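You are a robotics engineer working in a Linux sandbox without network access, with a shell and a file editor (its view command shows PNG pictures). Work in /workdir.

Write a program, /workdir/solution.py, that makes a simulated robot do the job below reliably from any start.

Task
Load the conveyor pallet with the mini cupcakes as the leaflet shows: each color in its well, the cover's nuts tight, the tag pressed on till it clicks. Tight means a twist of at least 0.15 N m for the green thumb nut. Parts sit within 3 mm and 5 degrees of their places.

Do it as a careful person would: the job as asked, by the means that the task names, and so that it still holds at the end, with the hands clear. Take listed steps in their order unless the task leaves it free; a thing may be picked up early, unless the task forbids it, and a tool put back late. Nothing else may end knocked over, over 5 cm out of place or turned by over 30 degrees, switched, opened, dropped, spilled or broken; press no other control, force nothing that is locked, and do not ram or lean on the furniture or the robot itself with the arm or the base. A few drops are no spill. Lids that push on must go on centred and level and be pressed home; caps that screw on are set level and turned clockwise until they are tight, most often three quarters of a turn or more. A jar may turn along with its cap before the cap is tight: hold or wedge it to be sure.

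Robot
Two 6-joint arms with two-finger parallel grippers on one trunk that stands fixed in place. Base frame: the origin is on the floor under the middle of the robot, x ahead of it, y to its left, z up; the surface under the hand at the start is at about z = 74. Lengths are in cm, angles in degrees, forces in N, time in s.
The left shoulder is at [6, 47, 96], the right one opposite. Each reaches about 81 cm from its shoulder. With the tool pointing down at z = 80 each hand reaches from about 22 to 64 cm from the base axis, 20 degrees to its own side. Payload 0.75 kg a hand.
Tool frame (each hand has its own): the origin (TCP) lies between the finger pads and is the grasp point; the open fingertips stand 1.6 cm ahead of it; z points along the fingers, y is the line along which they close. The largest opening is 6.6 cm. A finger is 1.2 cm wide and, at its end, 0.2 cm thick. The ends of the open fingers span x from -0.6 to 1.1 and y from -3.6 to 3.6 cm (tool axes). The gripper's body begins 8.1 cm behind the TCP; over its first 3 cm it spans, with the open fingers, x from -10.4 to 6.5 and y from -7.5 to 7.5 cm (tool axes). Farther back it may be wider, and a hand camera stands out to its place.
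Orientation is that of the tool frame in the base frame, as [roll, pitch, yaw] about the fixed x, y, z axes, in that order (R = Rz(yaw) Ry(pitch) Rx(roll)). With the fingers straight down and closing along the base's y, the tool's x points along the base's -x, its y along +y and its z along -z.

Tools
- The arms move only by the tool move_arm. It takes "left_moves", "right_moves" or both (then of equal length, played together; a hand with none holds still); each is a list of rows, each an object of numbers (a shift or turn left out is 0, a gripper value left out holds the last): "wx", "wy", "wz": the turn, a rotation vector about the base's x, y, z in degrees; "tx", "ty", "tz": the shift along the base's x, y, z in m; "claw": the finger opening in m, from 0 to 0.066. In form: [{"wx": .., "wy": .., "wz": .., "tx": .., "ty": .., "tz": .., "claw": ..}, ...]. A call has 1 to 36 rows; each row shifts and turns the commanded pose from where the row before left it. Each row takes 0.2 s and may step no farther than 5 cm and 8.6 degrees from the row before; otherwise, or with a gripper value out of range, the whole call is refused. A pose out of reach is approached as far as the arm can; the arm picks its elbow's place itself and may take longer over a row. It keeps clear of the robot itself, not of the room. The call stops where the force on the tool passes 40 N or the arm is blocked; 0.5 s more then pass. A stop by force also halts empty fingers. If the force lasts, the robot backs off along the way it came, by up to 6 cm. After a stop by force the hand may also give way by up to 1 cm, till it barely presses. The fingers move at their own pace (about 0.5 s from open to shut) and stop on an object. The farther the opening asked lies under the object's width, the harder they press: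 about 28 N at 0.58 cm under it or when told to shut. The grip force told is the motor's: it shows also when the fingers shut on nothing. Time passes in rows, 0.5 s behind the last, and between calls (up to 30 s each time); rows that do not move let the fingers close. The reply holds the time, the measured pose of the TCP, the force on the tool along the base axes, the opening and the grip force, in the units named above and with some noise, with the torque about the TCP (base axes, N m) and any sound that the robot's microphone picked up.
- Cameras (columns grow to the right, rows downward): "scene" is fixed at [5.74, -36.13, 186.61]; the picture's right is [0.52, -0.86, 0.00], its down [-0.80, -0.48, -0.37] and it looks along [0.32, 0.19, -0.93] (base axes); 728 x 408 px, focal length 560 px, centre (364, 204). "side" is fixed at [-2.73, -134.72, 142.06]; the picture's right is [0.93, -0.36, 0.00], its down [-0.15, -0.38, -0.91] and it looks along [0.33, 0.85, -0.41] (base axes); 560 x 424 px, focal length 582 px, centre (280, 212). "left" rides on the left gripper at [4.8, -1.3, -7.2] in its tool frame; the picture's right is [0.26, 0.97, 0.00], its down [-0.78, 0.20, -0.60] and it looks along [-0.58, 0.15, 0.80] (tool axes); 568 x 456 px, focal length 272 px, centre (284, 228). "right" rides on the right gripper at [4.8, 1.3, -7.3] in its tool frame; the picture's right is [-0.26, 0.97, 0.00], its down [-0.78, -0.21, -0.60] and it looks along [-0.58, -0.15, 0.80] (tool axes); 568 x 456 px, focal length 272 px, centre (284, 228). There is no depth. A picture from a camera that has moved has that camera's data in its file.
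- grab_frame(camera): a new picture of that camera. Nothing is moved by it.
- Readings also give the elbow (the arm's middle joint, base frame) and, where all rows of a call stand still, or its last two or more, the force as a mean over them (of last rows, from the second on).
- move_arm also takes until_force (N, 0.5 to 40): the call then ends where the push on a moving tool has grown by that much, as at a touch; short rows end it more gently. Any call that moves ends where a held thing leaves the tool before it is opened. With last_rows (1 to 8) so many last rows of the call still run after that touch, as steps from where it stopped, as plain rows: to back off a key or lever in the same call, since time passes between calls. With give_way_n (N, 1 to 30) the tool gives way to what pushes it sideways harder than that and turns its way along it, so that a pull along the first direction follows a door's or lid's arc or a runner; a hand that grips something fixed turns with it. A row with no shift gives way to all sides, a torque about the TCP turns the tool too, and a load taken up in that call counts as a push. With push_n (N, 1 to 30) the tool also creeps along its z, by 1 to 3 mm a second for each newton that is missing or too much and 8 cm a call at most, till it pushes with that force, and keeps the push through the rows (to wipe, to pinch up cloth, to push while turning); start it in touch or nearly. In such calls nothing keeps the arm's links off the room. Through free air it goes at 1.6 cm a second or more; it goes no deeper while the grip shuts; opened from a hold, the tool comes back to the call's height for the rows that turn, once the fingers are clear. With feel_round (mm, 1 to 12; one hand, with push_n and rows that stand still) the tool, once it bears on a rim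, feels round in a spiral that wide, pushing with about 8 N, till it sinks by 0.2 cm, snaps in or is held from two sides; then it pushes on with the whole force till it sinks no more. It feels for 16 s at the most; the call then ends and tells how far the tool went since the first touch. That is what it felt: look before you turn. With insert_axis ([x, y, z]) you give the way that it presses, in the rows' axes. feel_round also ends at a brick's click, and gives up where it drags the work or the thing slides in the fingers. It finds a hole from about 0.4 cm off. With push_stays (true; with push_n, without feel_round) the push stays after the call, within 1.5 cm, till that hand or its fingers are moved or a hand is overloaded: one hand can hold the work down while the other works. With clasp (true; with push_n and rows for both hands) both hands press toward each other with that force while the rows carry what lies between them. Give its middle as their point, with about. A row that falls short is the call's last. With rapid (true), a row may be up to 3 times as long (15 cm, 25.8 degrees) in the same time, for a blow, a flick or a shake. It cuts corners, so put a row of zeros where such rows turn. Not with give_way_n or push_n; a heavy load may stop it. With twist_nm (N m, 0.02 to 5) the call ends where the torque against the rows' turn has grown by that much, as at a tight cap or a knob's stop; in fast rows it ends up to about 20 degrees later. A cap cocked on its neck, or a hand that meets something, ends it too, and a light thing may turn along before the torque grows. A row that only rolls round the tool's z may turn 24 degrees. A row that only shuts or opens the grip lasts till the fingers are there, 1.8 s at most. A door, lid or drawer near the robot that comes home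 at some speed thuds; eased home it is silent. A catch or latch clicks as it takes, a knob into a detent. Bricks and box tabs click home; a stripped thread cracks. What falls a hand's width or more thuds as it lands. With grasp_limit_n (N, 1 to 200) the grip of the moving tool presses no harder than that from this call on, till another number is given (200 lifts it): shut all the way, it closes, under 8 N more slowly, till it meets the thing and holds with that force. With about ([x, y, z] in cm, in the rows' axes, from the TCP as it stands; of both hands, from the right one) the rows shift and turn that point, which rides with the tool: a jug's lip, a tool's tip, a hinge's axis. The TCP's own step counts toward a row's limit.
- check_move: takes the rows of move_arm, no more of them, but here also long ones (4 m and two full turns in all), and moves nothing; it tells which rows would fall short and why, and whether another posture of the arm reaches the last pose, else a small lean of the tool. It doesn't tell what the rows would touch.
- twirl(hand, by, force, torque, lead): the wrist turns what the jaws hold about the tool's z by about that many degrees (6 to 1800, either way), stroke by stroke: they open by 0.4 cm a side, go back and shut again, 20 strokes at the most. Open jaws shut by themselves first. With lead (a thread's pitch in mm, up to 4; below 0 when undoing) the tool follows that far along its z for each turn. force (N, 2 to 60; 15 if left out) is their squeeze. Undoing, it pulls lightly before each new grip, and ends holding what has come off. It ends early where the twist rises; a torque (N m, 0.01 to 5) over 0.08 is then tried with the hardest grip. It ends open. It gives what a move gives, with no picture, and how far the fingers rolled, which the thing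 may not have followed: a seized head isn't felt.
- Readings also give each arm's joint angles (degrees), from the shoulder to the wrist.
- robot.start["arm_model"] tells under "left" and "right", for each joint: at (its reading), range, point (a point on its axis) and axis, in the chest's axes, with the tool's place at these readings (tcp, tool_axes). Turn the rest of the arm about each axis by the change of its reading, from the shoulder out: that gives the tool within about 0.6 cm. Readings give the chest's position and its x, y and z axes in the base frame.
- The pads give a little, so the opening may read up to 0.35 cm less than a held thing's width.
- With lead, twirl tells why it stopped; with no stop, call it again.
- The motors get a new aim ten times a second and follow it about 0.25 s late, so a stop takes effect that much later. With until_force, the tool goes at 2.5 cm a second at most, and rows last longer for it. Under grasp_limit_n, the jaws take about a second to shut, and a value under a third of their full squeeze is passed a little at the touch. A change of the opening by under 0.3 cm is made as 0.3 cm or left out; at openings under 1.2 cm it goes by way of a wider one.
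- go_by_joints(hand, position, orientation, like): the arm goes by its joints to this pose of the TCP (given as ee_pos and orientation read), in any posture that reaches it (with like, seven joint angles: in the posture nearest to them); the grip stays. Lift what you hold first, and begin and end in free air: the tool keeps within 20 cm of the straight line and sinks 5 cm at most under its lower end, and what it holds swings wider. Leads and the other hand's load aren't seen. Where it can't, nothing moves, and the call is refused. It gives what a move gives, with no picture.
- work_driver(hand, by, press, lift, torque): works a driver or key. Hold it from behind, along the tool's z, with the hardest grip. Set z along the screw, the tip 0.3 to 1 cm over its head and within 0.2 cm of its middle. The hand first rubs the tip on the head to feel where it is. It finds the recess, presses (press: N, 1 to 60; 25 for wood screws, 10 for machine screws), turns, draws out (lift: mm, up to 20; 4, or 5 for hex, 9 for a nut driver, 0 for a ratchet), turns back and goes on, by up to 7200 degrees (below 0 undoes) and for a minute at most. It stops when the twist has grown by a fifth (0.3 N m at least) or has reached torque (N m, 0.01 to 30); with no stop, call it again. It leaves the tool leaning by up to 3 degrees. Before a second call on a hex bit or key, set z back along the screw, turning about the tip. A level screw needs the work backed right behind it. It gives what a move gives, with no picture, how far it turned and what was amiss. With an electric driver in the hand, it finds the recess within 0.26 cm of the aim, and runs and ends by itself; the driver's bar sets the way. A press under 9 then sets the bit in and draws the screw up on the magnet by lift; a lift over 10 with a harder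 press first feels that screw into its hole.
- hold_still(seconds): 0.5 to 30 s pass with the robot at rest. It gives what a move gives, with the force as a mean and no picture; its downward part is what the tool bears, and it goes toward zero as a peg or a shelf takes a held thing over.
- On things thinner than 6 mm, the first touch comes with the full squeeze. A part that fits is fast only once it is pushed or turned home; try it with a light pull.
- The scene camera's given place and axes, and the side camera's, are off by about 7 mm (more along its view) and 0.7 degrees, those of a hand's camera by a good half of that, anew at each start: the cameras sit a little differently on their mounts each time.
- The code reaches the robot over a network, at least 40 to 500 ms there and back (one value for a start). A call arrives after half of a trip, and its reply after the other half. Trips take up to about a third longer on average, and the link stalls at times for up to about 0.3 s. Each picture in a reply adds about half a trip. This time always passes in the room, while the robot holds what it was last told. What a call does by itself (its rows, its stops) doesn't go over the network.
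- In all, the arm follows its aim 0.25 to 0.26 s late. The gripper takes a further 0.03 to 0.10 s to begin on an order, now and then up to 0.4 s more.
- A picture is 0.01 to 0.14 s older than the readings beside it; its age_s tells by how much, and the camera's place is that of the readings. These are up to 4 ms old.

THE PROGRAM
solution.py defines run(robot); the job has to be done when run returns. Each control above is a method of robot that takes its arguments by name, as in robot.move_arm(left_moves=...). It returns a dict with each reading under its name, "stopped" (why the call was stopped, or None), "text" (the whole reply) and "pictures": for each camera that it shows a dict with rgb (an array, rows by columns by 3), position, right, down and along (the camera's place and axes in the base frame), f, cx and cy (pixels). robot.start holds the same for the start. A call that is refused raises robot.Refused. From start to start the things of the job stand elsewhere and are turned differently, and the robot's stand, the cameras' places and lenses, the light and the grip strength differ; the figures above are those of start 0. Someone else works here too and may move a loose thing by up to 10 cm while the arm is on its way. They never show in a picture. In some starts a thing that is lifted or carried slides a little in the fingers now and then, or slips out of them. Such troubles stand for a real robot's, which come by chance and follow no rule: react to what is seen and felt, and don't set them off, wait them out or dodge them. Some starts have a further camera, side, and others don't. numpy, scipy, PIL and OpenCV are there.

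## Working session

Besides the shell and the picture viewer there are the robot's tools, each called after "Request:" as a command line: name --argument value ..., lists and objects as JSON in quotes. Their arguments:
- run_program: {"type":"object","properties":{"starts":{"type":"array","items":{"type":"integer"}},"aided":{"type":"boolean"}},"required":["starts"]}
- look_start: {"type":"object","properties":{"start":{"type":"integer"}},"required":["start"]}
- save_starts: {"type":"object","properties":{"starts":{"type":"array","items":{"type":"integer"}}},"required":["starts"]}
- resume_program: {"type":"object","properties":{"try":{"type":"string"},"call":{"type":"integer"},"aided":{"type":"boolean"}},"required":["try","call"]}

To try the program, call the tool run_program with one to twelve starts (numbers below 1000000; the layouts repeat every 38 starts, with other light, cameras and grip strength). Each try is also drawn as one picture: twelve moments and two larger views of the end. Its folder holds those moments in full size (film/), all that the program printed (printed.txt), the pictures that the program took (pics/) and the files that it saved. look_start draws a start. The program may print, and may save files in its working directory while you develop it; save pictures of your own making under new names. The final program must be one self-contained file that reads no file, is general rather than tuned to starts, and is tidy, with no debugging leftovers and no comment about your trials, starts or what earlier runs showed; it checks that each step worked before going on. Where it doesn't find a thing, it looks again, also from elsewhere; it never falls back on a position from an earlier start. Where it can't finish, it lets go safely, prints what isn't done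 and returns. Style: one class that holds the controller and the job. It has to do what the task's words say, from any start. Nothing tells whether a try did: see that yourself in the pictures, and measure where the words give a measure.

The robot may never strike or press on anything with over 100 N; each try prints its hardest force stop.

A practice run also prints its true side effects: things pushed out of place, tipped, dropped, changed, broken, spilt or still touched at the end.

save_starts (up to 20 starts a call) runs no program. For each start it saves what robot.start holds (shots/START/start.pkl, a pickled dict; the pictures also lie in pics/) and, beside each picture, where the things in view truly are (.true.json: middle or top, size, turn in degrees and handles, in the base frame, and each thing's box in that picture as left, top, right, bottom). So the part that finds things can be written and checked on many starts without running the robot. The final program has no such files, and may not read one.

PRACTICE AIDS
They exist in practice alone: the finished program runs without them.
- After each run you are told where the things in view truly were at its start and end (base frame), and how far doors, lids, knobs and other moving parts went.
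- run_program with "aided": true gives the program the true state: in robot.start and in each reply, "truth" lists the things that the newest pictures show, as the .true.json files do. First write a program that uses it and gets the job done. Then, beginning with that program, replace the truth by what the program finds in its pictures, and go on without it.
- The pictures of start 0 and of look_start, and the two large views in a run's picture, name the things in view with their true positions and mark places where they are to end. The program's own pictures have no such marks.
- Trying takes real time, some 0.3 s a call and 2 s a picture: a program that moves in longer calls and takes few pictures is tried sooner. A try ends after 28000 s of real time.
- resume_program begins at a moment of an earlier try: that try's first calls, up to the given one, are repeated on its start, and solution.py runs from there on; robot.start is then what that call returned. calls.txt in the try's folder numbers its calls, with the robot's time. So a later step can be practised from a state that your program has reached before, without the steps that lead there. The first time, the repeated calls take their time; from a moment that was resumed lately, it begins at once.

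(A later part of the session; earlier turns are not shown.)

Request:
run_program --starts '[0,1,2,4,5,6,8,9,10,11,12,24]' --aided true

```text
start 0: the program ran to its end; ended at 1472 s after 675 calls; force stops 0; side effects: none; picture: runs/027_start0/film.png
truly, at the start (base frame, cm): conveyor pallet middle [46.6, -13.2, 75.9], turned -92.0 degrees; nest plate middle [54.9, -48.5, 75.8], turned -1.0 degrees; pink mini cupcake middle [26.2, -24.6, 76.7], turned 78.0 degrees; white mini cupcake middle [30.4, 8.5, 76.7], turned -110.0 degrees; brown mini cupcake middle [31.6, -7.5, 76.7], turned 3.0 degrees; white mini cupcake middle [26.0, -15.6, 76.7], turned -24.0 degrees; brown mini cupcake middle [24.4, -7.2, 76.7], turned 57.0 degrees; pink mini cupcake middle [39.6, -34.6, 76.7], turned 11.0 degrees; clear cover middle [51.0, 21.6, 77.9], turned -180.0 degrees; green thumb nut middle [50.6, 10.1, 74.8], turned -112.0 degrees; green thumb nut middle [60.9, 7.7, 74.8], turned 64.0 degrees; orange tag middle [48.7, -33.9, 74.9], turned 44.0 degrees; cupcake pallet leaflet middle [71.0, -16.9, 87.3], turned -89.0 degrees
truly, at the end (base frame, cm): conveyor pallet middle [43.8, -5.4, 75.9], turned -88.0 degrees; nest plate middle [43.8, -5.5, 77.8], turned 91.0 degrees; pink mini cupcake middle [40.6, -12.2, 77.9], turned 79.0 degrees; white mini cupcake middle [40.1, 1.2, 77.9], turned -94.0 degrees; brown mini cupcake middle [47.3, -12.1, 77.9], turned 4.0 degrees; white mini cupcake middle [47.2, -5.4, 77.9], turned -69.0 degrees; brown mini cupcake middle [40.4, -5.6, 77.9], turned -62.0 degrees; pink mini cupcake middle [46.9, 1.5, 77.9], turned 43.0 degrees; clear cover middle [43.8, -5.4, 80.5], turned 92.0 degrees; green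 thumb nut middle [44.2, -19.1, 77.8], turned 42.0 degrees; green thumb nut middle [43.4, 8.3, 77.8], turned -37.0 degrees; orange tag middle [38.6, -19.3, 76.2], turned 108.0 degrees
At 1355 s: the tag hasn't clicked
At 1409 s: the tag hasn't clicked
At 1464 s: the tag hasn't clicked
Not done: orange tag

start 1: the program ran to its end; ended at 1395 s after 668 calls; force stops 0; side effects: none; picture: runs/027_start1/film.png
truly, at the start (base frame, cm): conveyor pallet middle [41.5, -13.5, 75.9], turned -90.0 degrees; nest plate middle [37.1, -53.9, 75.8], turned 139.0 degrees; pink mini cupcake middle [43.8, -34.4, 76.7], turned 3.0 degrees; white mini cupcake middle [23.6, 5.9, 76.7], turned -92.0 degrees; brown mini cupcake middle [23.7, -12.4, 76.7], turned 24.0 degrees; white mini cupcake middle [20.5, -23.0, 76.7], turned -28.0 degrees; brown mini cupcake middle [26.2, -2.0, 76.7], turned -56.0 degrees; pink mini cupcake middle [26.9, -33.3, 76.7], turned 148.0 degrees; clear cover middle [34.2, 20.7, 77.9], turned 170.0 degrees; green thumb nut middle [31.8, 7.1, 74.8], turned -109.0 degrees; green thumb nut middle [19.6, -2.8, 74.8], turned -149.0 degrees; orange tag middle [53.2, -17.8, 74.9], turned -21.0 degrees; cupcake pallet leaflet middle [68.9, -6.8, 87.3], turned -90.0 degrees
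truly, at the end (base frame, cm): conveyor pallet middle [38.5, -7.1, 75.9], turned -88.0 degrees; nest plate middle [38.5, -7.0, 77.8], turned -88.0 degrees; pink mini cupcake middle [41.7, 0.0, 77.9], turned 36.0 degrees; white mini cupcake middle [34.8, -0.5, 77.9], turned 150.0 degrees; brown mini cupcake middle [42.1, -13.7, 77.9], turned -94.0 degrees; white mini cupcake middle [41.9, -6.8, 77.9], turned 154.0 degrees; brown mini cupcake middle [35.2, -7.0, 77.9], turned -53.0 degrees; pink mini cupcake middle [35.4, -13.9, 77.9], turned 165.0 degrees; clear cover middle [38.5, -7.0, 80.5], turned 92.0 degrees; green thumb nut middle [38.0, 6.6, 77.8], turned 178.0 degrees; green thumb nut middle [39.1, -20.7, 77.8], turned 126.0 degrees; orange tag middle [33.5, -21.1, 76.1], turned -66.0 degrees
At 215 s: the nest has shifted in the fingers
At 1340 s: the tag hasn't clicked
The pallet is loaded.

start 2: the program ran to its end; ended at 1283 s after 594 calls; force stops 0; side effects: none; picture: runs/027_start2/film.png
truly, at the start (base frame, cm): conveyor pallet middle [53.8, -4.6, 75.9], turned 79.0 degrees; nest plate middle [50.2, -36.6, 75.8], turned -178.0 degrees; pink mini cupcake middle [32.2, -11.1, 76.7], turned 75.0 degrees; white mini cupcake middle [40.8, 22.3, 76.7], turned -37.0 degrees; brown mini cupcake middle [32.1, 4.9, 76.7], turned -4.0 degrees; white mini cupcake middle [34.1, -3.7, 76.7], turned 67.0 degrees; brown mini cupcake middle [49.3, 23.9, 76.7], turned -72.0 degrees; pink mini cupcake middle [30.3, -23.8, 76.7], turned 174.0 degrees; clear cover middle [52.7, 42.9, 77.9], turned 150.0 degrees; green thumb nut middle [62.7, 19.7, 74.8], turned -22.0 degrees; green thumb nut middle [51.5, 17.3, 74.8], turned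 36.0 degrees; orange tag middle [43.4, -25.1, 74.9], turned -126.0 degrees
truly, at the end (base frame, cm): conveyor pallet middle [46.5, -2.1, 75.9], turned 81.0 degrees; nest plate middle [46.5, -2.1, 77.8], turned -99.0 degrees; pink mini cupcake middle [50.8, 4.2, 77.9], turned 111.0 degrees; white mini cupcake middle [43.3, -1.5, 77.9], turned -42.0 degrees; brown mini cupcake middle [49.9, -2.5, 77.9], turned -72.0 degrees; white mini cupcake middle [48.8, -9.4, 77.9], turned 39.0 degrees; brown mini cupcake middle [44.2, 5.3, 77.9], turned -94.0 degrees; pink mini cupcake middle [42.0, -8.2, 77.9], turned 180.0 degrees; clear cover middle [46.5, -2.1, 80.5], turned 81.0 degrees; green thumb nut middle [44.4, -15.6, 77.8], turned -70.0 degrees; green thumb nut middle [48.6, 11.4, 77.8], turned -81.0 degrees; orange tag middle [54.1, 10.7, 76.1], turned -179.0 degrees
At 808 s: the green nut isn't where it should be
The pallet is loaded.

start 4: the program ran to its end; ended at 1482 s after 715 calls; force stops 0; side effects: none; picture: runs/027_start4/film.png
truly, at the start (base frame, cm): conveyor pallet middle [46.5, 6.5, 75.9], turned -90.0 degrees; nest plate middle [50.7, -28.5, 75.8], turned 39.0 degrees; pink mini cupcake middle [31.9, -9.1, 76.7], turned 172.0 degrees; white mini cupcake middle [29.2, 18.3, 76.7], turned 8.0 degrees; brown mini cupcake middle [33.6, 10.9, 76.7], turned 110.0 degrees; white mini cupcake middle [33.0, 3.4, 76.7], turned 59.0 degrees; brown mini cupcake middle [41.7, 27.1, 76.7], turned 124.0 degrees; pink mini cupcake middle [25.0, -0.1, 76.7], turned 155.0 degrees; clear cover middle [40.5, 43.0, 77.9], turned -6.0 degrees; green thumb nut middle [55.0, 30.4, 74.8], turned -115.0 degrees; green thumb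 nut middle [48.1, 27.0, 74.8], turned -92.0 degrees; orange tag middle [64.9, -10.1, 74.9], turned 2.0 degrees; cupcake pallet leaflet middle [70.6, 17.4, 87.3], turned -96.0 degrees
truly, at the end (base frame, cm): conveyor pallet middle [39.4, -0.4, 75.9], turned -90.0 degrees; nest plate middle [39.5, -0.4, 77.8], turned 90.0 degrees; pink mini cupcake middle [36.1, -7.1, 77.9], turned 157.0 degrees; white mini cupcake middle [36.0, 6.4, 77.9], turned 8.0 degrees; brown mini cupcake middle [42.7, -7.2, 77.9], turned 124.0 degrees; white mini cupcake middle [42.8, -0.5, 77.9], turned 13.0 degrees; brown mini cupcake middle [36.0, -0.4, 77.9], turned 139.0 degrees; pink mini cupcake middle [42.8, 6.4, 77.9], turned 156.0 degrees; clear cover middle [39.4, -0.4, 80.5], turned -90.0 degrees; green thumb nut middle [39.4, -14.1, 77.8], turned -61.0 degrees; green thumb nut middle [39.4, 13.3, 77.8], turned 141.0 degrees; orange tag middle [33.8, -14.2, 76.1], turned 73.0 degrees
At 1375 s: the tag hasn't clicked
At 1427 s: the tag hasn't clicked
The pallet is loaded.

start 5: the program ran to its end; ended at 711 s after 382 calls; force stops 0; side effects: none; picture: runs/027_start5/film.png
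truly, at the start (base frame, cm): conveyor pallet middle [50.0, -16.7, 75.9], turned -93.0 degrees; nest plate middle [48.2, -55.1, 75.8], turned 151.0 degrees; pink mini cupcake middle [33.7, -26.5, 76.7], turned -73.0 degrees; white mini cupcake middle [55.0, 6.1, 76.7], turned 94.0 degrees; brown mini cupcake middle [36.9, -11.1, 76.7], turned 7.0 degrees; white mini cupcake middle [34.4, 6.7, 76.7], turned 71.0 degrees; brown mini cupcake middle [24.3, 1.3, 76.7], turned 167.0 degrees; pink mini cupcake middle [25.2, -30.1, 76.7], turned 69.0 degrees; clear cover middle [38.7, 28.3, 77.9], turned 89.0 degrees; green thumb nut middle [30.8, -6.2, 74.8], turned 79.0 degrees; green thumb nut middle [43.0, 7.6, 74.8], turned -93.0 degrees; orange tag middle [48.5, -36.8, 74.9], turned -92.0 degrees
truly, at the end (base frame, cm): conveyor pallet middle [42.4, -6.9, 75.9], turned -92.0 degrees; nest plate middle [42.4, -6.8, 77.8], turned -92.0 degrees; pink mini cupcake middle [24.3, -30.9, 76.7], turned -69.0 degrees; white mini cupcake middle [39.3, 0.0, 77.9], turned 92.0 degrees; brown mini cupcake middle [45.8, -13.8, 77.9], turned 4.0 degrees; white mini cupcake middle [45.7, -7.1, 77.9], turned -38.0 degrees; brown mini cupcake middle [24.2, 1.8, 76.7], turned 168.0 degrees; pink mini cupcake middle [46.0, -0.2, 77.9], turned 82.0 degrees; clear cover middle [38.7, 28.3, 77.9], turned 89.0 degrees; green thumb nut middle [30.8, -6.2, 74.8], turned 79.0 degrees; green thumb nut middle [24.9, 20.9, 74.8], turned -77.0 degrees; orange tag middle [48.5, -36.8, 74.9], turned -92.0 degrees
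At 183 s: the pink cupcake has shifted in the fingers
At 195 s: stopped in row 30 (right hand): the held thing left the tool; the commanded pose is now the measured one
At 620 s: the brown cupcake has shifted in the fingers
At 655 s: the brown cupcake has shifted in the fingers
At 695 s: the brown cupcake has shifted in the fingers
Not done: brown cupcake, pink cupcake, cover, green nut, green nut, orange tag

start 6: the program ran to its end; ended at 1410 s after 654 calls; force stops 0; side effects: none; picture: runs/027_start6/film.png
truly, at the start (base frame, cm): conveyor pallet middle [54.4, -2.8, 75.9], turned -99.0 degrees; nest plate middle [45.6, -40.1, 75.8], turned -93.0 degrees; pink mini cupcake middle [29.9, -15.5, 76.7], turned 147.0 degrees; white mini cupcake middle [33.1, 18.7, 76.7], turned -108.0 degrees; brown mini cupcake middle [39.6, 1.5, 76.7], turned 7.0 degrees; white mini cupcake middle [39.4, -11.0, 76.7], turned 39.0 degrees; brown mini cupcake middle [30.9, 9.9, 76.7], turned 84.0 degrees; pink mini cupcake middle [32.4, -31.7, 76.7], turned 99.0 degrees; clear cover middle [54.9, 38.2, 77.9], turned -27.0 degrees; green thumb nut middle [57.7, 20.3, 74.8], turned 25.0 degrees; green thumb nut middle [50.5, 19.4, 74.8], turned -61.0 degrees; orange tag middle [60.4, -25.6, 74.9], turned -179.0 degrees
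truly, at the end (base frame, cm): conveyor pallet middle [44.2, -3.9, 75.9], turned -99.0 degrees; nest plate middle [44.2, -3.9, 77.8], turned -99.0 degrees; pink mini cupcake middle [48.7, 2.1, 77.9], turned -178.0 degrees; white mini cupcake middle [41.9, 3.3, 77.9], turned -117.0 degrees; brown mini cupcake middle [46.6, -11.2, 77.9], turned -18.0 degrees; white mini cupcake middle [47.6, -4.4, 77.9], turned 1.0 degrees; brown mini cupcake middle [40.8, -3.3, 77.9], turned 105.0 degrees; pink mini cupcake middle [39.8, -9.9, 77.9], turned 105.0 degrees; clear cover middle [44.2, -3.9, 80.5], turned -99.0 degrees; green thumb nut middle [42.0, -17.5, 77.8], turned 15.0 degrees; green thumb nut middle [46.4, 9.6, 77.8], turned -177.0 degrees; orange tag middle [36.4, -16.6, 76.1], turned -113.0 degrees
At 594 s: the left hand doesn't get to its place
The pallet is loaded.

start 8: the program ran to its end; ended at 2315 s after 1020 calls; force stops 0; side effects: none; picture: runs/027_start8/film.png
truly, at the start (base frame, cm): conveyor pallet middle [51.0, -3.6, 75.9], turned -94.0 degrees; nest plate middle [49.4, -40.2, 75.8], turned 11.0 degrees; pink mini cupcake middle [53.5, -25.5, 76.7], turned -37.0 degrees; white mini cupcake middle [29.4, 15.7, 76.7], turned -109.0 degrees; brown mini cupcake middle [37.5, -3.7, 76.7], turned -18.0 degrees; white mini cupcake middle [31.9, -13.6, 76.7], turned -121.0 degrees; brown mini cupcake middle [37.1, 3.9, 76.7], turned -60.0 degrees; pink mini cupcake middle [36.9, -24.4, 76.7], turned 99.0 degrees; clear cover middle [45.2, 40.3, 77.9], turned 153.0 degrees; green thumb nut middle [44.7, 22.6, 74.8], turned 92.0 degrees; green thumb nut middle [30.8, 3.9, 74.8], turned 77.0 degrees; orange tag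 middle [62.0, -24.3, 74.9], turned 96.0 degrees
truly, at the end (base frame, cm): conveyor pallet middle [44.9, -3.6, 75.9], turned -94.0 degrees; nest plate middle [44.9, -3.6, 77.8], turned 85.0 degrees; pink mini cupcake middle [41.0, -10.1, 77.9], turned -27.0 degrees; white mini cupcake middle [41.9, 3.6, 77.9], turned -100.0 degrees; brown mini cupcake middle [47.7, -10.6, 77.9], turned -36.0 degrees; white mini cupcake middle [48.2, -3.7, 77.9], turned 173.0 degrees; brown mini cupcake middle [41.4, -3.3, 77.9], turned -98.0 degrees; pink mini cupcake middle [48.6, 2.9, 77.9], turned 138.0 degrees; clear cover middle [44.9, -3.5, 80.5], turned 85.0 degrees; green thumb nut middle [46.0, 10.1, 77.8], turned -23.0 degrees; green thumb nut middle [43.9, -17.2, 77.8], turned 75.0 degrees; orange tag middle [38.3, -16.9, 76.2], turned 149.0 degrees
At 286 s: the nest doesn't go over the studs
At 1277 s: the nut doesn't get tight
At 1684 s: the nut doesn't get tight
At 2202 s: the tag hasn't clicked
At 2255 s: the tag hasn't clicked
At 2307 s: the tag hasn't clicked
Not done: orange tag

start 9: the program ran to its end; ended at 1688 s after 700 calls; force stops 0; side effects: none; picture: runs/027_start9/film.png
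truly, at the start (base frame, cm): conveyor pallet middle [49.7, -7.8, 75.9], turned -94.0 degrees; nest plate middle [48.0, -44.2, 75.8], turned 13.0 degrees; pink mini cupcake middle [27.1, -27.2, 76.7], turned 177.0 degrees; white mini cupcake middle [30.8, 12.9, 76.7], turned -68.0 degrees; brown mini cupcake middle [33.2, -4.8, 76.7], turned -1.0 degrees; white mini cupcake middle [35.5, -11.6, 76.7], turned 24.0 degrees; brown mini cupcake middle [28.5, 2.6, 76.7], turned -38.0 degrees; pink mini cupcake middle [26.8, -20.1, 76.7], turned -85.0 degrees; clear cover middle [39.0, 33.7, 77.9], turned 157.0 degrees; green thumb nut middle [28.2, -13.9, 74.8], turned -113.0 degrees; green thumb nut middle [47.2, 14.5, 74.8], turned -149.0 degrees; orange tag middle [41.5, -30.1, 74.9], turned 151.0 degrees; cupcake pallet leaflet middle [73.3, -8.1, 87.3], turned -97.0 degrees
truly, at the end (base frame, cm): conveyor pallet middle [41.0, -5.0, 75.9], turned -93.0 degrees; nest plate middle [41.1, -4.9, 77.8], turned 87.0 degrees; pink mini cupcake middle [44.8, 1.8, 77.9], turned -171.0 degrees; white mini cupcake middle [37.9, 1.9, 77.9], turned -57.0 degrees; brown mini cupcake middle [44.1, -12.0, 77.9], turned -36.0 degrees; white mini cupcake middle [44.4, -5.2, 77.9], turned -24.0 degrees; brown mini cupcake middle [37.6, -4.8, 77.9], turned -71.0 degrees; pink mini cupcake middle [37.2, -11.6, 77.9], turned -88.0 degrees; clear cover middle [41.0, -5.0, 80.5], turned 87.0 degrees; green thumb nut middle [40.3, -18.6, 77.8], turned -104.0 degrees; green thumb nut middle [41.7, 8.7, 77.8], turned 59.0 degrees; orange tag middle [34.7, -18.4, 76.1], turned -160.0 degrees
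At 1531 s: the orange tag isn't where it should be
At 1618 s: the tag hasn't clicked
The pallet is loaded.

start 10: the program ran to its end; ended at 451 s after 256 calls; force stops 0; side effects: none; picture: runs/027_start10/film.png
truly, at the start (base frame, cm): conveyor pallet middle [46.5, -8.5, 75.9], turned -90.0 degrees; nest plate middle [45.6, -45.4, 75.8], turned 177.0 degrees; pink mini cupcake middle [32.5, -18.5, 76.7], turned 85.0 degrees; white mini cupcake middle [23.5, 7.1, 76.7], turned -101.0 degrees; brown mini cupcake middle [58.1, -31.2, 76.7], turned -133.0 degrees; white mini cupcake middle [31.2, -8.3, 76.7], turned -30.0 degrees; brown mini cupcake middle [31.1, 6.5, 76.7], turned -50.0 degrees; pink mini cupcake middle [24.4, -22.5, 76.7], turned -27.0 degrees; clear cover middle [43.3, 31.3, 77.9], turned 96.0 degrees; green thumb nut middle [23.2, -11.4, 74.8], turned 92.0 degrees; green thumb nut middle [41.4, 11.3, 74.8], turned -37.0 degrees; orange tag middle [39.3, -29.6, 74.9], turned 121.0 degrees; cupcake pallet leaflet middle [71.4, -1.6, 87.3], turned -102.0 degrees
truly, at the end (base frame, cm): conveyor pallet middle [45.2, -6.6, 75.9], turned -88.0 degrees; nest plate middle [45.2, -6.5, 77.8], turned -88.0 degrees; pink mini cupcake middle [48.5, 0.4, 77.9], turned 87.0 degrees; white mini cupcake middle [23.5, 7.1, 76.7], turned -101.0 degrees; brown mini cupcake middle [48.8, -13.3, 77.9], turned -107.0 degrees; white mini cupcake middle [48.6, -6.4, 77.9], turned -89.0 degrees; brown mini cupcake middle [41.7, -6.7, 77.9], turned -79.0 degrees; pink mini cupcake middle [24.4, -22.5, 76.7], turned -27.0 degrees; clear cover middle [43.3, 31.3, 77.9], turned 96.0 degrees; green thumb nut middle [23.2,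 -11.4, 74.8], turned 92.0 degrees; green thumb nut middle [32.6, 15.6, 74.8], turned -39.0 degrees; orange tag middle [39.3, -29.6, 74.9], turned 121.0 degrees
At 398 s: the white cupcake isn't where it should be
At 420 s: the white cupcake isn't where it should be
At 442 s: the white cupcake isn't where it should be
Not done: white cupcake, pink cupcake, cover, green nut, green nut, orange tag

start 11: the program ran to its end; ended at 1523 s after 634 calls; force stops 0; side effects: none; picture: runs/027_start11/film.png
truly, at the start (base frame, cm): conveyor pallet middle [50.1, 3.7, 75.9], turned -88.0 degrees; nest plate middle [39.0, -39.1, 75.8], turned 40.0 degrees; pink mini cupcake middle [41.9, -17.7, 76.7], turned 99.0 degrees; white mini cupcake middle [29.2, 20.8, 76.7], turned -57.0 degrees; brown mini cupcake middle [37.3, 3.3, 76.7], turned -7.0 degrees; white mini cupcake middle [35.5, -6.3, 76.7], turned 65.0 degrees; brown mini cupcake middle [25.0, 2.7, 76.7], turned 153.0 degrees; pink mini cupcake middle [28.5, -14.5, 76.7], turned 152.0 degrees; clear cover middle [54.3, 42.5, 77.9], turned -22.0 degrees; green thumb nut middle [36.1, 15.5, 74.8], turned 86.0 degrees; green thumb nut middle [46.6, 25.6, 74.8], turned -1.0 degrees; orange tag middle [48.3, -20.3, 74.9], turned -127.0 degrees
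truly, at the end (base frame, cm): conveyor pallet middle [40.1, 2.3, 75.9], turned -88.0 degrees; nest plate middle [40.0, 2.2, 77.8], turned 92.0 degrees; pink mini cupcake middle [36.9, -4.6, 77.9], turned 99.0 degrees; white mini cupcake middle [36.4, 9.0, 77.9], turned -40.0 degrees; brown mini cupcake middle [36.4, 2.2, 77.9], turned 61.0 degrees; white mini cupcake middle [43.3, 2.5, 77.9], turned 99.0 degrees; brown mini cupcake middle [43.6, -4.4, 77.9], turned 170.0 degrees; pink mini cupcake middle [43.1, 9.3, 77.9], turned -176.0 degrees; clear cover middle [40.1, 2.3, 80.5], turned -88.0 degrees; green thumb nut middle [40.5, -11.4, 77.8], turned 139.0 degrees; green thumb nut middle [39.6, 16.0, 77.8], turned -144.0 degrees; orange tag middle [34.9, -11.7, 76.1], turned -67.0 degrees
At 86 s: the brown cupcake isn't where it should be
At 1462 s: the tag hasn't clicked
The pallet is loaded.

start 12: the program ran to its end; ended at 1268 s after 616 calls; force stops 0; side effects: none; picture: runs/027_start12/film.png
truly, at the start (base frame, cm): conveyor pallet middle [52.1, -3.8, 75.9], turned -89.0 degrees; nest plate middle [48.7, -41.4, 75.8], turned -174.0 degrees; pink mini cupcake middle [30.7, -23.1, 76.7], turned 170.0 degrees; white mini cupcake middle [31.5, 20.7, 76.7], turned -65.0 degrees; brown mini cupcake middle [39.3, -0.8, 76.7], turned -4.0 degrees; white mini cupcake middle [31.3, -3.4, 76.7], turned 174.0 degrees; brown mini cupcake middle [34.1, 7.3, 76.7], turned -23.0 degrees; pink mini cupcake middle [46.0, -24.9, 76.7], turned 75.0 degrees; clear cover middle [61.9, 28.3, 77.9], turned 0.0 degrees; green thumb nut middle [62.6, 16.7, 74.8], turned 39.0 degrees; green thumb nut middle [50.4, 17.4, 74.8], turned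 -134.0 degrees; orange tag middle [40.7, -8.3, 74.9], turned -83.0 degrees
truly, at the end (base frame, cm): conveyor pallet middle [43.5, -3.6, 75.9], turned -88.0 degrees; nest plate middle [43.4, -3.6, 77.8], turned -88.0 degrees; pink mini cupcake middle [46.6, 3.4, 77.9], turned 157.0 degrees; white mini cupcake middle [39.6, 3.1, 77.9], turned -63.0 degrees; brown mini cupcake middle [40.1, -3.8, 77.9], turned -59.0 degrees; white mini cupcake middle [46.7, -3.4, 77.9], turned 131.0 degrees; brown mini cupcake middle [47.0, -10.4, 77.9], turned -32.0 degrees; pink mini cupcake middle [40.3, -10.5, 77.9], turned 93.0 degrees; clear cover middle [43.4, -3.6, 80.5], turned -88.0 degrees; green thumb nut middle [43.9, -17.3, 77.8], turned 13.0 degrees; green thumb nut middle [43.0, 10.1, 77.8], turned 64.0 degrees; orange tag middle [38.3, -17.6, 76.1], turned -36.0 degrees
The pallet is loaded.

start 24: the program ran to its end; ended at 1509 s after 622 calls; force stops 0; side effects: none; picture: runs/027_start24/film.png
truly, at the start (base frame, cm): conveyor pallet middle [46.5, -3.5, 75.9], turned -90.0 degrees; nest plate middle [39.4, -43.1, 75.8], turned -29.0 degrees; pink mini cupcake middle [40.9, -25.0, 76.7], turned -20.0 degrees; white mini cupcake middle [30.8, 17.2, 76.7], turned 100.0 degrees; brown mini cupcake middle [31.8, 0.1, 76.7], turned 179.0 degrees; white mini cupcake middle [32.7, -14.1, 76.7], turned 111.0 degrees; brown mini cupcake middle [24.3, -4.6, 76.7], turned -42.0 degrees; pink mini cupcake middle [31.2, -23.5, 76.7], turned 92.0 degrees; clear cover middle [38.5, 38.2, 77.9], turned -54.0 degrees; green thumb nut middle [53.2, 15.8, 74.8], turned -107.0 degrees; green thumb nut middle [41.0, 16.4, 74.8], turned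 65.0 degrees; orange tag middle [47.6, -24.7, 74.9], turned 85.0 degrees; cupcake pallet leaflet middle [69.6, -9.6, 87.3], turned -90.0 degrees
truly, at the end (base frame, cm): conveyor pallet middle [45.8, -4.6, 75.9], turned -92.0 degrees; nest plate middle [45.8, -4.5, 77.8], turned 87.0 degrees; pink mini cupcake middle [42.2, -11.1, 77.9], turned -8.0 degrees; white mini cupcake middle [42.5, 2.4, 77.9], turned 90.0 degrees; brown mini cupcake middle [48.9, -11.5, 77.9], turned 160.0 degrees; white mini cupcake middle [49.2, -4.6, 77.9], turned 79.0 degrees; brown mini cupcake middle [42.6, -4.4, 77.9], turned -164.0 degrees; pink mini cupcake middle [49.4, 2.3, 77.9], turned 119.0 degrees; clear cover middle [45.8, -4.6, 80.5], turned -92.0 degrees; green thumb nut middle [45.2, -18.2, 77.8], turned -92.0 degrees; green thumb nut middle [46.4, 9.1, 77.8], turned -36.0 degrees; orange tag middle [39.6, -18.1, 76.1], turned 142.0 degrees
At 308 s: the white cupcake isn't where it should be
The pallet is loaded.
```

```bash
cd /workdir; for n in 0 4 8 12 2; do echo "--- $n"; grep "push\|!!!" runs/027_start$n/log.txt | sed 's/press_on<fill<attempt//' | cut -c1-200 | head -22; done
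```

```text
--- 0
t1339  right [ 38.25 -19.35  78.83] err [0.14 0.04 0.06] [ 0.1 -0.4 -0. ] F [-1.8, -1.4, 5.3] w 0.0 push 14
t1340  right [ 38.12 -19.39  78.77] err [0.01 0.01 0.03] [-0.1 -0.1  0.1] F [1.6, 1.5, 9.8] w 0.0 push 21
t1342  right [ 38.11 -19.4   78.74] err [0.02 0.06 0.  ] [ 0.2 -0.1  0.1] F [1.5, 0.2, 12.5] w 0.0 push 28
t1343  right [ 38.09 -19.46  78.74] err [-0.01 -0.01  0.02] [ 0.1 -0.  -0. ] F [1.1, -0.5, 16.2] w 0.0 push 35
t1345  right [ 38.1  -19.45  78.72] err [0.02 0.   0.01] [ 0.  -0.1  0. ] F [3.5, 3.4, 20.7] w 0.0 push 42
t1346  right [ 38.08 -19.45  78.71] err [0.   0.   0.01] [ 0. -0.  0.] F [2.4, 0.2, 23.8] w 0.0 push 49
t1348  right [ 38.08 -19.45  78.71] err [ 0.01 -0.01 -0.01] [ 0.1 -0.1  0. ] F [1.2, 0.4, 25.2] w 0.0 push 56
t1349  right [ 38.06 -19.45  78.71] err [-0.    0.    0.02] [ 0.2 -0.2 -0. ] F [1.1, 1.4, 28.9] w 0.0 push 63
t1351  right [ 38.06 -19.45  78.7 ] err [ 0.   -0.01  0.  ] [-0.1 -0.1 -0.1] F [1.2, 1.0, 33.5] w 0.0 push 70
t1352  right [ 38.06 -19.44  78.7 ] err [ 0.02  0.01 -0.01] [ 0.1 -0.1 -0.1] F [2.7, 2.5, 35.2] w 0.0 push 77
t1392  right [ 38.11 -19.3   78.83] err [0.05 0.03 0.03] [ 0.1 -0.1 -0. ] F [-0.4, 0.4, 4.9] w 0.0 push 14
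t1394  right [ 38.06 -19.33  78.79] err [0.11 0.06 0.06] [ 0.1 -0.3  0. ] F [2.6, 1.4, 10.2] w 0.0 push 21
t1395  right [ 37.95 -19.39  78.73] err [0.01 0.04 0.01] [ 0.2 -0.1  0.1] F [0.5, -1.2, 12.8] w 0.0 push 28
t1397  right [ 37.95 -19.43  78.72] err [ 0.01 -0.    0.01] [ 0.1 -0.2 -0. ] F [0.7, 0.1, 16.9] w 0.0 push 35
t1398  right [ 37.94 -19.43  78.71] err [-0.   -0.02  0.01] [-0. -0.  0.] F [2.9, 1.8, 20.7] w 0.0 push 42
t1400  right [ 37.94 -19.41  78.7 ] err [0.01 0.01 0.  ] [ 0.  -0.   0.1] F [1.0, -0.1, 22.7] w 0.0 push 49
t1402  right [ 37.93 -19.42  78.7 ] err [ 0.02 -0.    0.02] [ 0.1 -0.2 -0.1] F [1.8, 0.7, 26.2] w 0.0 push 56
t1403  right [ 37.91 -19.42  78.68] err [-0.01 -0.01 -0.  ] [ 0.1 -0.2 -0. ] F [1.0, 0.4, 28.7] w 0.0 push 63
t1405  right [ 37.92 -19.41  78.69] err [0. 0. 0.] [-0.  -0.1 -0. ] F [1.2, 0.9, 33.6] w 0.0 push 70
t1406  right [ 37.92 -19.42  78.68] err [-0.    0.01  0.02] [ 0.1 -0.1 -0.1] F [1.7, 2.2, 37.2] w 0.0 push 77
t1448  right [ 38.18 -19.43  78.83] err [0.04 0.03 0.03] [ 0.1 -0.1 -0.1] F [2.5, 1.5, 4.5] w 0.0 push 14
t1449  right [ 38.14 -19.46  78.8 ] err [0.13 0.01 0.07] [ 0.1 -0.3  0.1] F [0.7, 0.8, 9.8] w 0.0 push 21
--- 4
t1359  right [ 34.33 -14.09  78.85] err [0.02 0.05 0.01] [ 0.1 -0.1 -0. ] F [1.9, 1.6, 4.6] w 0.0 push 14
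t1360  right [ 34.31 -14.14  78.84] err [0.03 0.11 0.06] [ 0.4 -0.1 -0.1] F [-0.2, -0.5, 8.7] w 0.0 push 21
t1362  right [ 34.28 -14.24  78.78] err [ 0.   -0.    0.01] [ 0.  0. -0.] F [2.7, 3.2, 12.4] w 0.0 push 28
t1363  right [ 34.28 -14.24  78.77] err [ 0.01 -0.01  0.  ] [-0.  -0.  -0.1] F [1.7, 1.3, 16.5] w 0.0 push 35
t1365  right [ 34.27 -14.23  78.77] err [-0.   -0.    0.01] [ 0.2 -0.1 -0.2] F [-0.6, -0.4, 20.6] w 0.0 push 42
t1366  right [ 34.27 -14.23  78.76] err [-0.01 -0.   -0.  ] [ 0.  0. -0.] F [0.6, 1.4, 23.8] w 0.0 push 49
t1368  right [ 34.28 -14.23  78.76] err [0. 0. 0.] [-0.  -0.  -0.2] F [1.1, 2.6, 26.6] w 0.0 push 56
t1369  right [ 34.28 -14.23  78.76] err [ 0.   -0.   -0.01] [ 0.2 -0.1 -0.1] F [-0.1, 0.9, 27.3] w 0.0 push 63
t1371  right [ 34.28 -14.23  78.77] err [-0.02  0.01  0.02] [ 0.   0.  -0.1] F [2.5, 2.5, 33.0] w 0.0 push 70
t1372  right [ 34.29 -14.24  78.75] err [0. 0. 0.] [ 0.1  0.1 -0.2] F [0.7, 2.3, 35.3] w 0.0 push 77
t1411  right [ 34.34 -14.12  78.87] err [ 0.04  0.08 -0.01] [ 0.2 -0.1 -0. ] F [2.3, 2.3, 5.3] w 0.0 push 14
t1412  right [ 34.3  -14.2   78.88] err [0.04 0.05 0.03] [ 0.  -0.2  0.1] F [1.5, 1.8, 8.2] w 0.0 push 21
t1414  right [ 34.26 -14.25  78.85] err [0.01 0.07 0.03] [ 0.2  0.  -0.1] F [2.4, 2.3, 12.4] w 0.0 push 28
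t1415  right [ 34.24 -14.33  78.81] err [ 0. -0.  0.] [-0.  -0.  -0.2] F [0.6, 2.3, 15.3] w 0.0 push 35
t1417  right [ 34.24 -14.33  78.81] err [0.   0.01 0.  ] [ 0.1  0.1 -0.1] F [-0.1, 1.0, 18.8] w 0.0 push 42
t1418  right [ 34.24 -14.33  78.81] err [-0.01  0.01 -0.  ] [ 0.1  0.  -0. ] F [1.2, 0.5, 24.0] w 0.0 push 49
t1420  right [ 34.25 -14.34  78.82] err [-0.   -0.    0.01] [-0.  -0.  -0.1] F [1.5, 2.9, 25.2] w 0.0 push 56
t1421  right [ 34.25 -14.34  78.81] err [-0.01  0.    0.01] [ 0.1  0.1 -0.2] F [2.5, 1.7, 31.0] w 0.0 push 63
t1423  right [ 34.26 -14.34  78.8 ] err [-0.    0.01  0.  ] [ 0. -0. -0.] F [0.7, 1.3, 33.6] w 0.0 push 70
t1424  right [ 34.27 -14.35  78.79] err [ 0.01  0.   -0.01] [ 0.2  0.  -0.3] F [-0.5, 0.6, 35.7] w 0.0 push 77
t1460  right [ 34.38 -14.13  78.84] err [ 0.03  0.07 -0.01] [ 0.2 -0.1 -0.1] F [-0.2, 0.4, 6.0] w 0.0 push 14
t1462  right [ 34.35 -14.2   78.85] err [0.04 0.11 0.08] [ 0.3 -0.1 -0.1] F [-0.8, -0.7, 8.9] w 0.0 push 21
--- 8
t2186  right [ 37.65 -16.63  78.78] err [0.03 0.02 0.03] [ 0.1 -0.1 -0. ] F [1.9, 1.0, 4.8] w 0.0 push 14
t2187  right [ 37.62 -16.65  78.75] err [0.08 0.12 0.05] [ 0.3 -0.2 -0. ] F [0.6, -0.1, 8.6] w 0.0 push 21
t2189  right [ 37.55 -16.77  78.7 ] err [0.03 0.02 0.01] [ 0.1 -0.1 -0.1] F [2.3, 2.7, 10.9] w 0.0 push 28
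t2190  right [ 37.51 -16.79  78.69] err [ 0.   -0.    0.01] [ 0.1  0.1 -0.1] F [3.3, 2.9, 15.2] w 0.0 push 35
t2192  right [ 37.51 -16.79  78.68] err [ 0.   -0.02  0.01] [ 0.1 -0.  -0.1] F [1.2, 1.4, 17.6] w 0.0 push 42
t2193  right [ 37.51 -16.77  78.67] err [ 0.02 -0.01 -0.  ] [ 0.2 -0.1 -0.1] F [1.4, 1.9, 20.2] w 0.0 push 49
t2195  right [ 37.49 -16.77  78.67] err [ 0.   -0.02  0.02] [-0.  -0.1  0.1] F [4.1, 5.1, 24.5] w 0.0 push 56
t2196  right [ 37.49 -16.75  78.65] err [ 0.02 -0.    0.01] [ 0.  -0.1 -0. ] F [2.4, 3.3, 28.9] w 0.0 push 63
t2198  right [ 37.46 -16.74  78.64] err [0.01 0.   0.01] [ 0.  -0.2 -0.2] F [2.7, 3.0, 30.0] w 0.0 push 70
t2200  right [ 37.46 -16.74  78.63] err [0.01 0.   0.01] [ 0. -0. -0.] F [4.5, 2.6, 35.0] w 0.0 push 77
t2238  right [ 37.54 -16.85  78.87] err [0.08 0.08 0.12] [ 0.1 -0.1 -0. ] F [1.7, 1.6, 4.5] w 0.0 push 14
t2240  right [ 37.46 -16.92  78.75] err [0.09 0.11 0.09] [ 0.3 -0.2 -0.1] F [-0.4, 0.3, 9.2] w 0.0 push 21
t2241  right [ 37.37 -17.03  78.66] err [ 0.01 -0.01  0.01] [ 0.1 -0.1 -0. ] F [-0.5, 0.1, 13.2] w 0.0 push 28
t2243  right [ 37.36 -17.02  78.65] err [ 0.02 -0.01  0.02] [0.1 0.  0. ] F [2.5, 1.7, 18.2] w 0.0 push 35
t2244  right [ 37.34 -17.01  78.63] err [ 0.03 -0.01 -0.01] [ 0.2 -0.   0. ] F [1.2, 0.2, 18.3] w 0.0 push 42
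t2246  right [ 37.31 -17.    78.64] err [ 0.02 -0.01  0.02] [-0.  -0.1  0.1] F [3.6, 3.4, 23.6] w 0.0 push 49
t2247  right [ 37.3  -17.    78.63] err [ 0.01 -0.    0.01] [ 0.  -0.1  0.1] F [4.5, 4.5, 29.0] w 0.0 push 56
t2249  right [ 37.29 -16.99  78.62] err [ 0.02  0.01 -0.  ] [ 0.  -0.1  0.1] F [1.0, 0.4, 29.4] w 0.0 push 63
t2250  right [ 37.27 -17.01  78.62] err [-0.   -0.    0.02] [ 0.1 -0.1 -0. ] F [2.1, 2.6, 33.1] w 0.0 push 70
t2252  right [ 37.27 -17.    78.6 ] err [-0.01 -0.    0.02] [ 0.1 -0.1  0. ] F [2.9, 2.5, 36.4] w 0.0 push 77
t2290  right [ 37.54 -16.76  78.8 ] err [0.04 0.02 0.03] [ 0.1 -0.1 -0.1] F [-1.7, -0.9, 5.2] w 0.0 push 14
t2292  right [ 37.49 -16.77  78.77] err [0.04 0.08 0.08] [ 0.3 -0.1  0. ] F [-1.4, -1.9, 9.1] w 0.0 push 21
--- 12
t1245  right [ 38.64 -17.16  78.81] err [0.03 0.03 0.01] [ 0.1 -0.1 -0. ] F [0.6, 0.3, 5.9] w 0.0 push 14
t1247  right [ 38.62 -17.19  78.8 ] err [0.01 0.04 0.02] [0.1 0.  0. ] F [2.1, 1.6, 8.5] w 0.0 push 21
t1248  right [ 38.61 -17.23  78.78] err [0.02 0.09 0.04] [ 0.2 -0.  -0.1] F [1.7, -0.1, 14.3] w 0.0 push 28
t1249  right [ 38.59 -17.32  78.74] err [0.   0.02 0.  ] [ 0.3  0.2 -0.4] F [-0.3, 0.0, 17.7] w 0.0 push 35
t1251  right [ 38.59 -17.34  78.74] err [-0.    0.01  0.  ] [ 0.3  0.3 -0.4] F [1.5, 2.2, 19.9] w 0.0 push 42
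t1252  right [ 38.59 -17.35  78.73] err [ 0.01  0.01 -0.  ] [ 0.1 -0.  -0.1] F [0.2, 0.7, 22.7] w 0.0 push 49
t1254  right [ 38.58 -17.36  78.74] err [-0.   -0.01  0.02] [ 0.1  0.1 -0.1] F [1.1, 0.5, 28.9] w 0.0 push 56
t1255  right [ 38.58 -17.35  78.72] err [ 0.   -0.01  0.01] [ 0.2  0.1 -0.1] F [1.6, 2.1, 31.5] w 0.0 push 63
!!! t1256  None snap ['heard: snap']
t1256  right [ 38.58 -17.34  78.71] err [-0.05 -0.02  0.07] [ 0.1  0.2 -0.2] F [1.2, 2.0, 35.4] w 0.0 push 70
--- 2
t1264  left [54.11 10.67 78.91] err [ 0.01 -0.09  0.07] [-0.4 -0.2  0. ] F [-7.2, 4.1, 6.9] w 0.0 push 14
t1265  left [54.11 10.76 78.84] err [-0.02 -0.03  0.04] [-0.2  0.1  0.1] F [8.8, -5.4, 12.8] w 0.0 push 21
t1267  left [54.13 10.79 78.8 ] err [0.03 0.   0.01] [-0.5  0.2  0.3] F [-6.9, 3.4, 15.9] w 0.0 push 28
t1268  left [54.09 10.79 78.8 ] err [ 0.   -0.01  0.04] [-0.3  0.4  0.2] F [-6.3, 2.5, 18.6] w 0.0 push 35
!!! t1270  None snap ['heard: snap']
t1270  left [54.09 10.8  78.75] err [-0.02  0.08  0.08] [-0.2  0.7  0.2] F [12.4, -8.9, 23.8] w 0.0 push 42
```

```bash
cd /workdir && for n in 0 4 8 12 2 1 9 11 6 24; do echo "--- $n"; sed -n '/== press_on/,$p' runs/027_start$n/log.txt | grep -B3 "push 14" | grep "#\|push 14" | sed 's/press_on<fill<attempt//' | cut -c1-170 | head -6;  grep "!!!.*snap" -A1 runs/027_start$n/log.txt | tail -1 | cut -c1-170; done
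```

```text
--- 0
t1339  right [ 38.25 -19.35  78.83] err [0.14 0.04 0.06] [ 0.1 -0.4 -0. ] F [-1.8, -1.4, 5.3] w 0.0 push 14
t1392  right [ 38.11 -19.3   78.83] err [0.05 0.03 0.03] [ 0.1 -0.1 -0. ] F [-0.4, 0.4, 4.9] w 0.0 push 14
t1448  right [ 38.18 -19.43  78.83] err [0.04 0.03 0.03] [ 0.1 -0.1 -0.1] F [2.5, 1.5, 4.5] w 0.0 push 14
--- 4
t1359  right [ 34.33 -14.09  78.85] err [0.02 0.05 0.01] [ 0.1 -0.1 -0. ] F [1.9, 1.6, 4.6] w 0.0 push 14
t1411  right [ 34.34 -14.12  78.87] err [ 0.04  0.08 -0.01] [ 0.2 -0.1 -0. ] F [2.3, 2.3, 5.3] w 0.0 push 14
   #196 reach_for right orange tag ok p1.00 l145 s0 true [33.8, -14.2, 76.2] tilt 0 off [ 0.59  0.1  -0.3 ] rel [13.74 -5.54  0.99] tl 1.1
t1460  right [ 34.38 -14.13  78.84] err [ 0.03  0.07 -0.01] [ 0.2 -0.1 -0.1] F [-0.2, 0.4, 6.0] w 0.0 push 14
t1470 press_on<fill<attempt right [ 34.32 -14.28  78.75] err [-0.03  0.    0.06] [ 0.1  0.1 -0.2] F [1.8, 2.3, 28.9] w 0.0 push 63
--- 8
   #251 reach_for right orange tag ok p1.00 l132 s2 true [38.3, -16.8, 76.2] tilt 0 off [-0.59  0.17 -0.35] rel [13.69 -5.48  0.93] tl 1.1
t2186  right [ 37.65 -16.63  78.78] err [0.03 0.02 0.03] [ 0.1 -0.1 -0. ] F [1.9, 1.0, 4.8] w 0.0 push 14
   #256 reach_for right orange tag ok p1.00 l139 s5 true [38.3, -16.9, 76.2] tilt 0 off [-0.59  0.25 -0.4 ] rel [13.68 -5.47  0.88] tl 1.8
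t2238  right [ 37.54 -16.85  78.87] err [0.08 0.08 0.12] [ 0.1 -0.1 -0. ] F [1.7, 1.6, 4.5] w 0.0 push 14
   #261 reach_for right orange tag ok p1.00 l138 s1 true [38.3, -16.9, 76.2] tilt 0 off [-0.58  0.25 -0.44] rel [13.68 -5.45  0.84] tl 2.1
t2290  right [ 37.54 -16.76  78.8 ] err [0.04 0.02 0.03] [ 0.1 -0.1 -0.1] F [-1.7, -0.9, 5.2] w 0.0 push 14
--- 12
t1245  right [ 38.64 -17.16  78.81] err [0.03 0.03 0.01] [ 0.1 -0.1 -0. ] F [0.6, 0.3, 5.9] w 0.0 push 14
t1256 press_on<fill<attempt right [ 38.58 -17.34  78.71] err [-0.05 -0.02  0.07] [ 0.1  0.2 -0.2] F [1.2, 2.0, 35.4] w 0.0 push 70
--- 2
t1264  left [54.11 10.67 78.91] err [ 0.01 -0.09  0.07] [-0.4 -0.2  0. ] F [-7.2, 4.1, 6.9] w 0.0 push 14
t1270 press_on<fill<attempt left [54.09 10.8  78.75] err [-0.02  0.08  0.08] [-0.2  0.7  0.2] F [12.4, -8.9, 23.8] w 0.0 push 42
--- 1
t1325  right [ 33.37 -20.96  78.82] err [0.01 0.02 0.01] [ 0.  -0.   0.3] F [1.6, 1.0, 6.3] w 0.0 push 14
t1375  right [ 33.32 -20.85  78.89] err [0.06 0.05 0.06] [ 0.1 -0.1 -0. ] F [1.4, 1.3, 5.5] w 0.0 push 14
t1385 press_on<fill<attempt right [ 33.14 -21.    78.71] err [-0.02 -0.03  0.06] [ 0. -0. -0.] F [4.5, 4.1, 28.2] w 0.0 push 63
--- 9
t1605  right [ 35.27 -17.64  79.55] err [-0.03 -0.04  0.  ] [-0.1  0.1 -0.1] F [3.3, 3.5, 11.0] w 0.0 push 14
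t1659  right [ 34.59 -18.03  78.85] err [0.09 0.06 0.01] [ 0.2 -0.2  0.1] F [0.0, -1.3, 7.5] w 0.0 push 14
t1675 press_on<fill<attempt right [ 34.44 -18.16  78.76] err [0.01 0.   0.06] [ 0.1 -0.1  0. ] F [4.5, 3.4, 32.7] w 0.0 push 77
--- 11
t1444  right [ 34.93 -11.37  78.87] err [0.03 0.02 0.01] [ 0.1 -0.1  0. ] F [0.4, 1.6, 5.1] w 0.0 push 14
t1504  right [ 34.97 -11.4   78.82] err [-0.   -0.    0.01] [ 0.  0. -0.] F [0.5, 1.4, 6.1] w 0.0 push 14
t1509 press_on<fill<attempt right [ 34.91 -11.46  78.73] err [-0.02 -0.03  0.04] [ 0.2 -0.1 -0.1] F [-0.4, 1.1, 15.7] w 0.0 push 35
--- 6
   #190 reach_for right orange tag ok p1.00 l147 s0 true [36.4, -16.6, 76.2] tilt 0 off [ 0.55  0.58 -0.23] rel [13.78 -5.62  1.05] tl 0.2
t1384  right [ 36.95 -16.08  78.82] err [0.01 0.02 0.  ] [ 0.1 -0.  -0. ] F [0.2, -0.9, 5.4] w 0.0 push 14
t1398 press_on<fill<attempt right [ 36.87 -16.18  78.75] err [-0.   -0.02  0.07] [-0.  -0.1  0.1] F [2.0, 3.1, 34.7] w 0.0 push 77
--- 24
t1484  right [ 39.71 -17.72  78.82] err [0.01 0.02 0.03] [ 0.1 -0.1 -0. ] F [-0.1, -1.4, 6.4] w 0.0 push 14
t1497 press_on<fill<attempt right [ 39.65 -17.84  78.72] err [-0.02  0.    0.08] [0.  0.  0.1] F [6.6, 5.2, 33.1] w 0.0 push 77
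```

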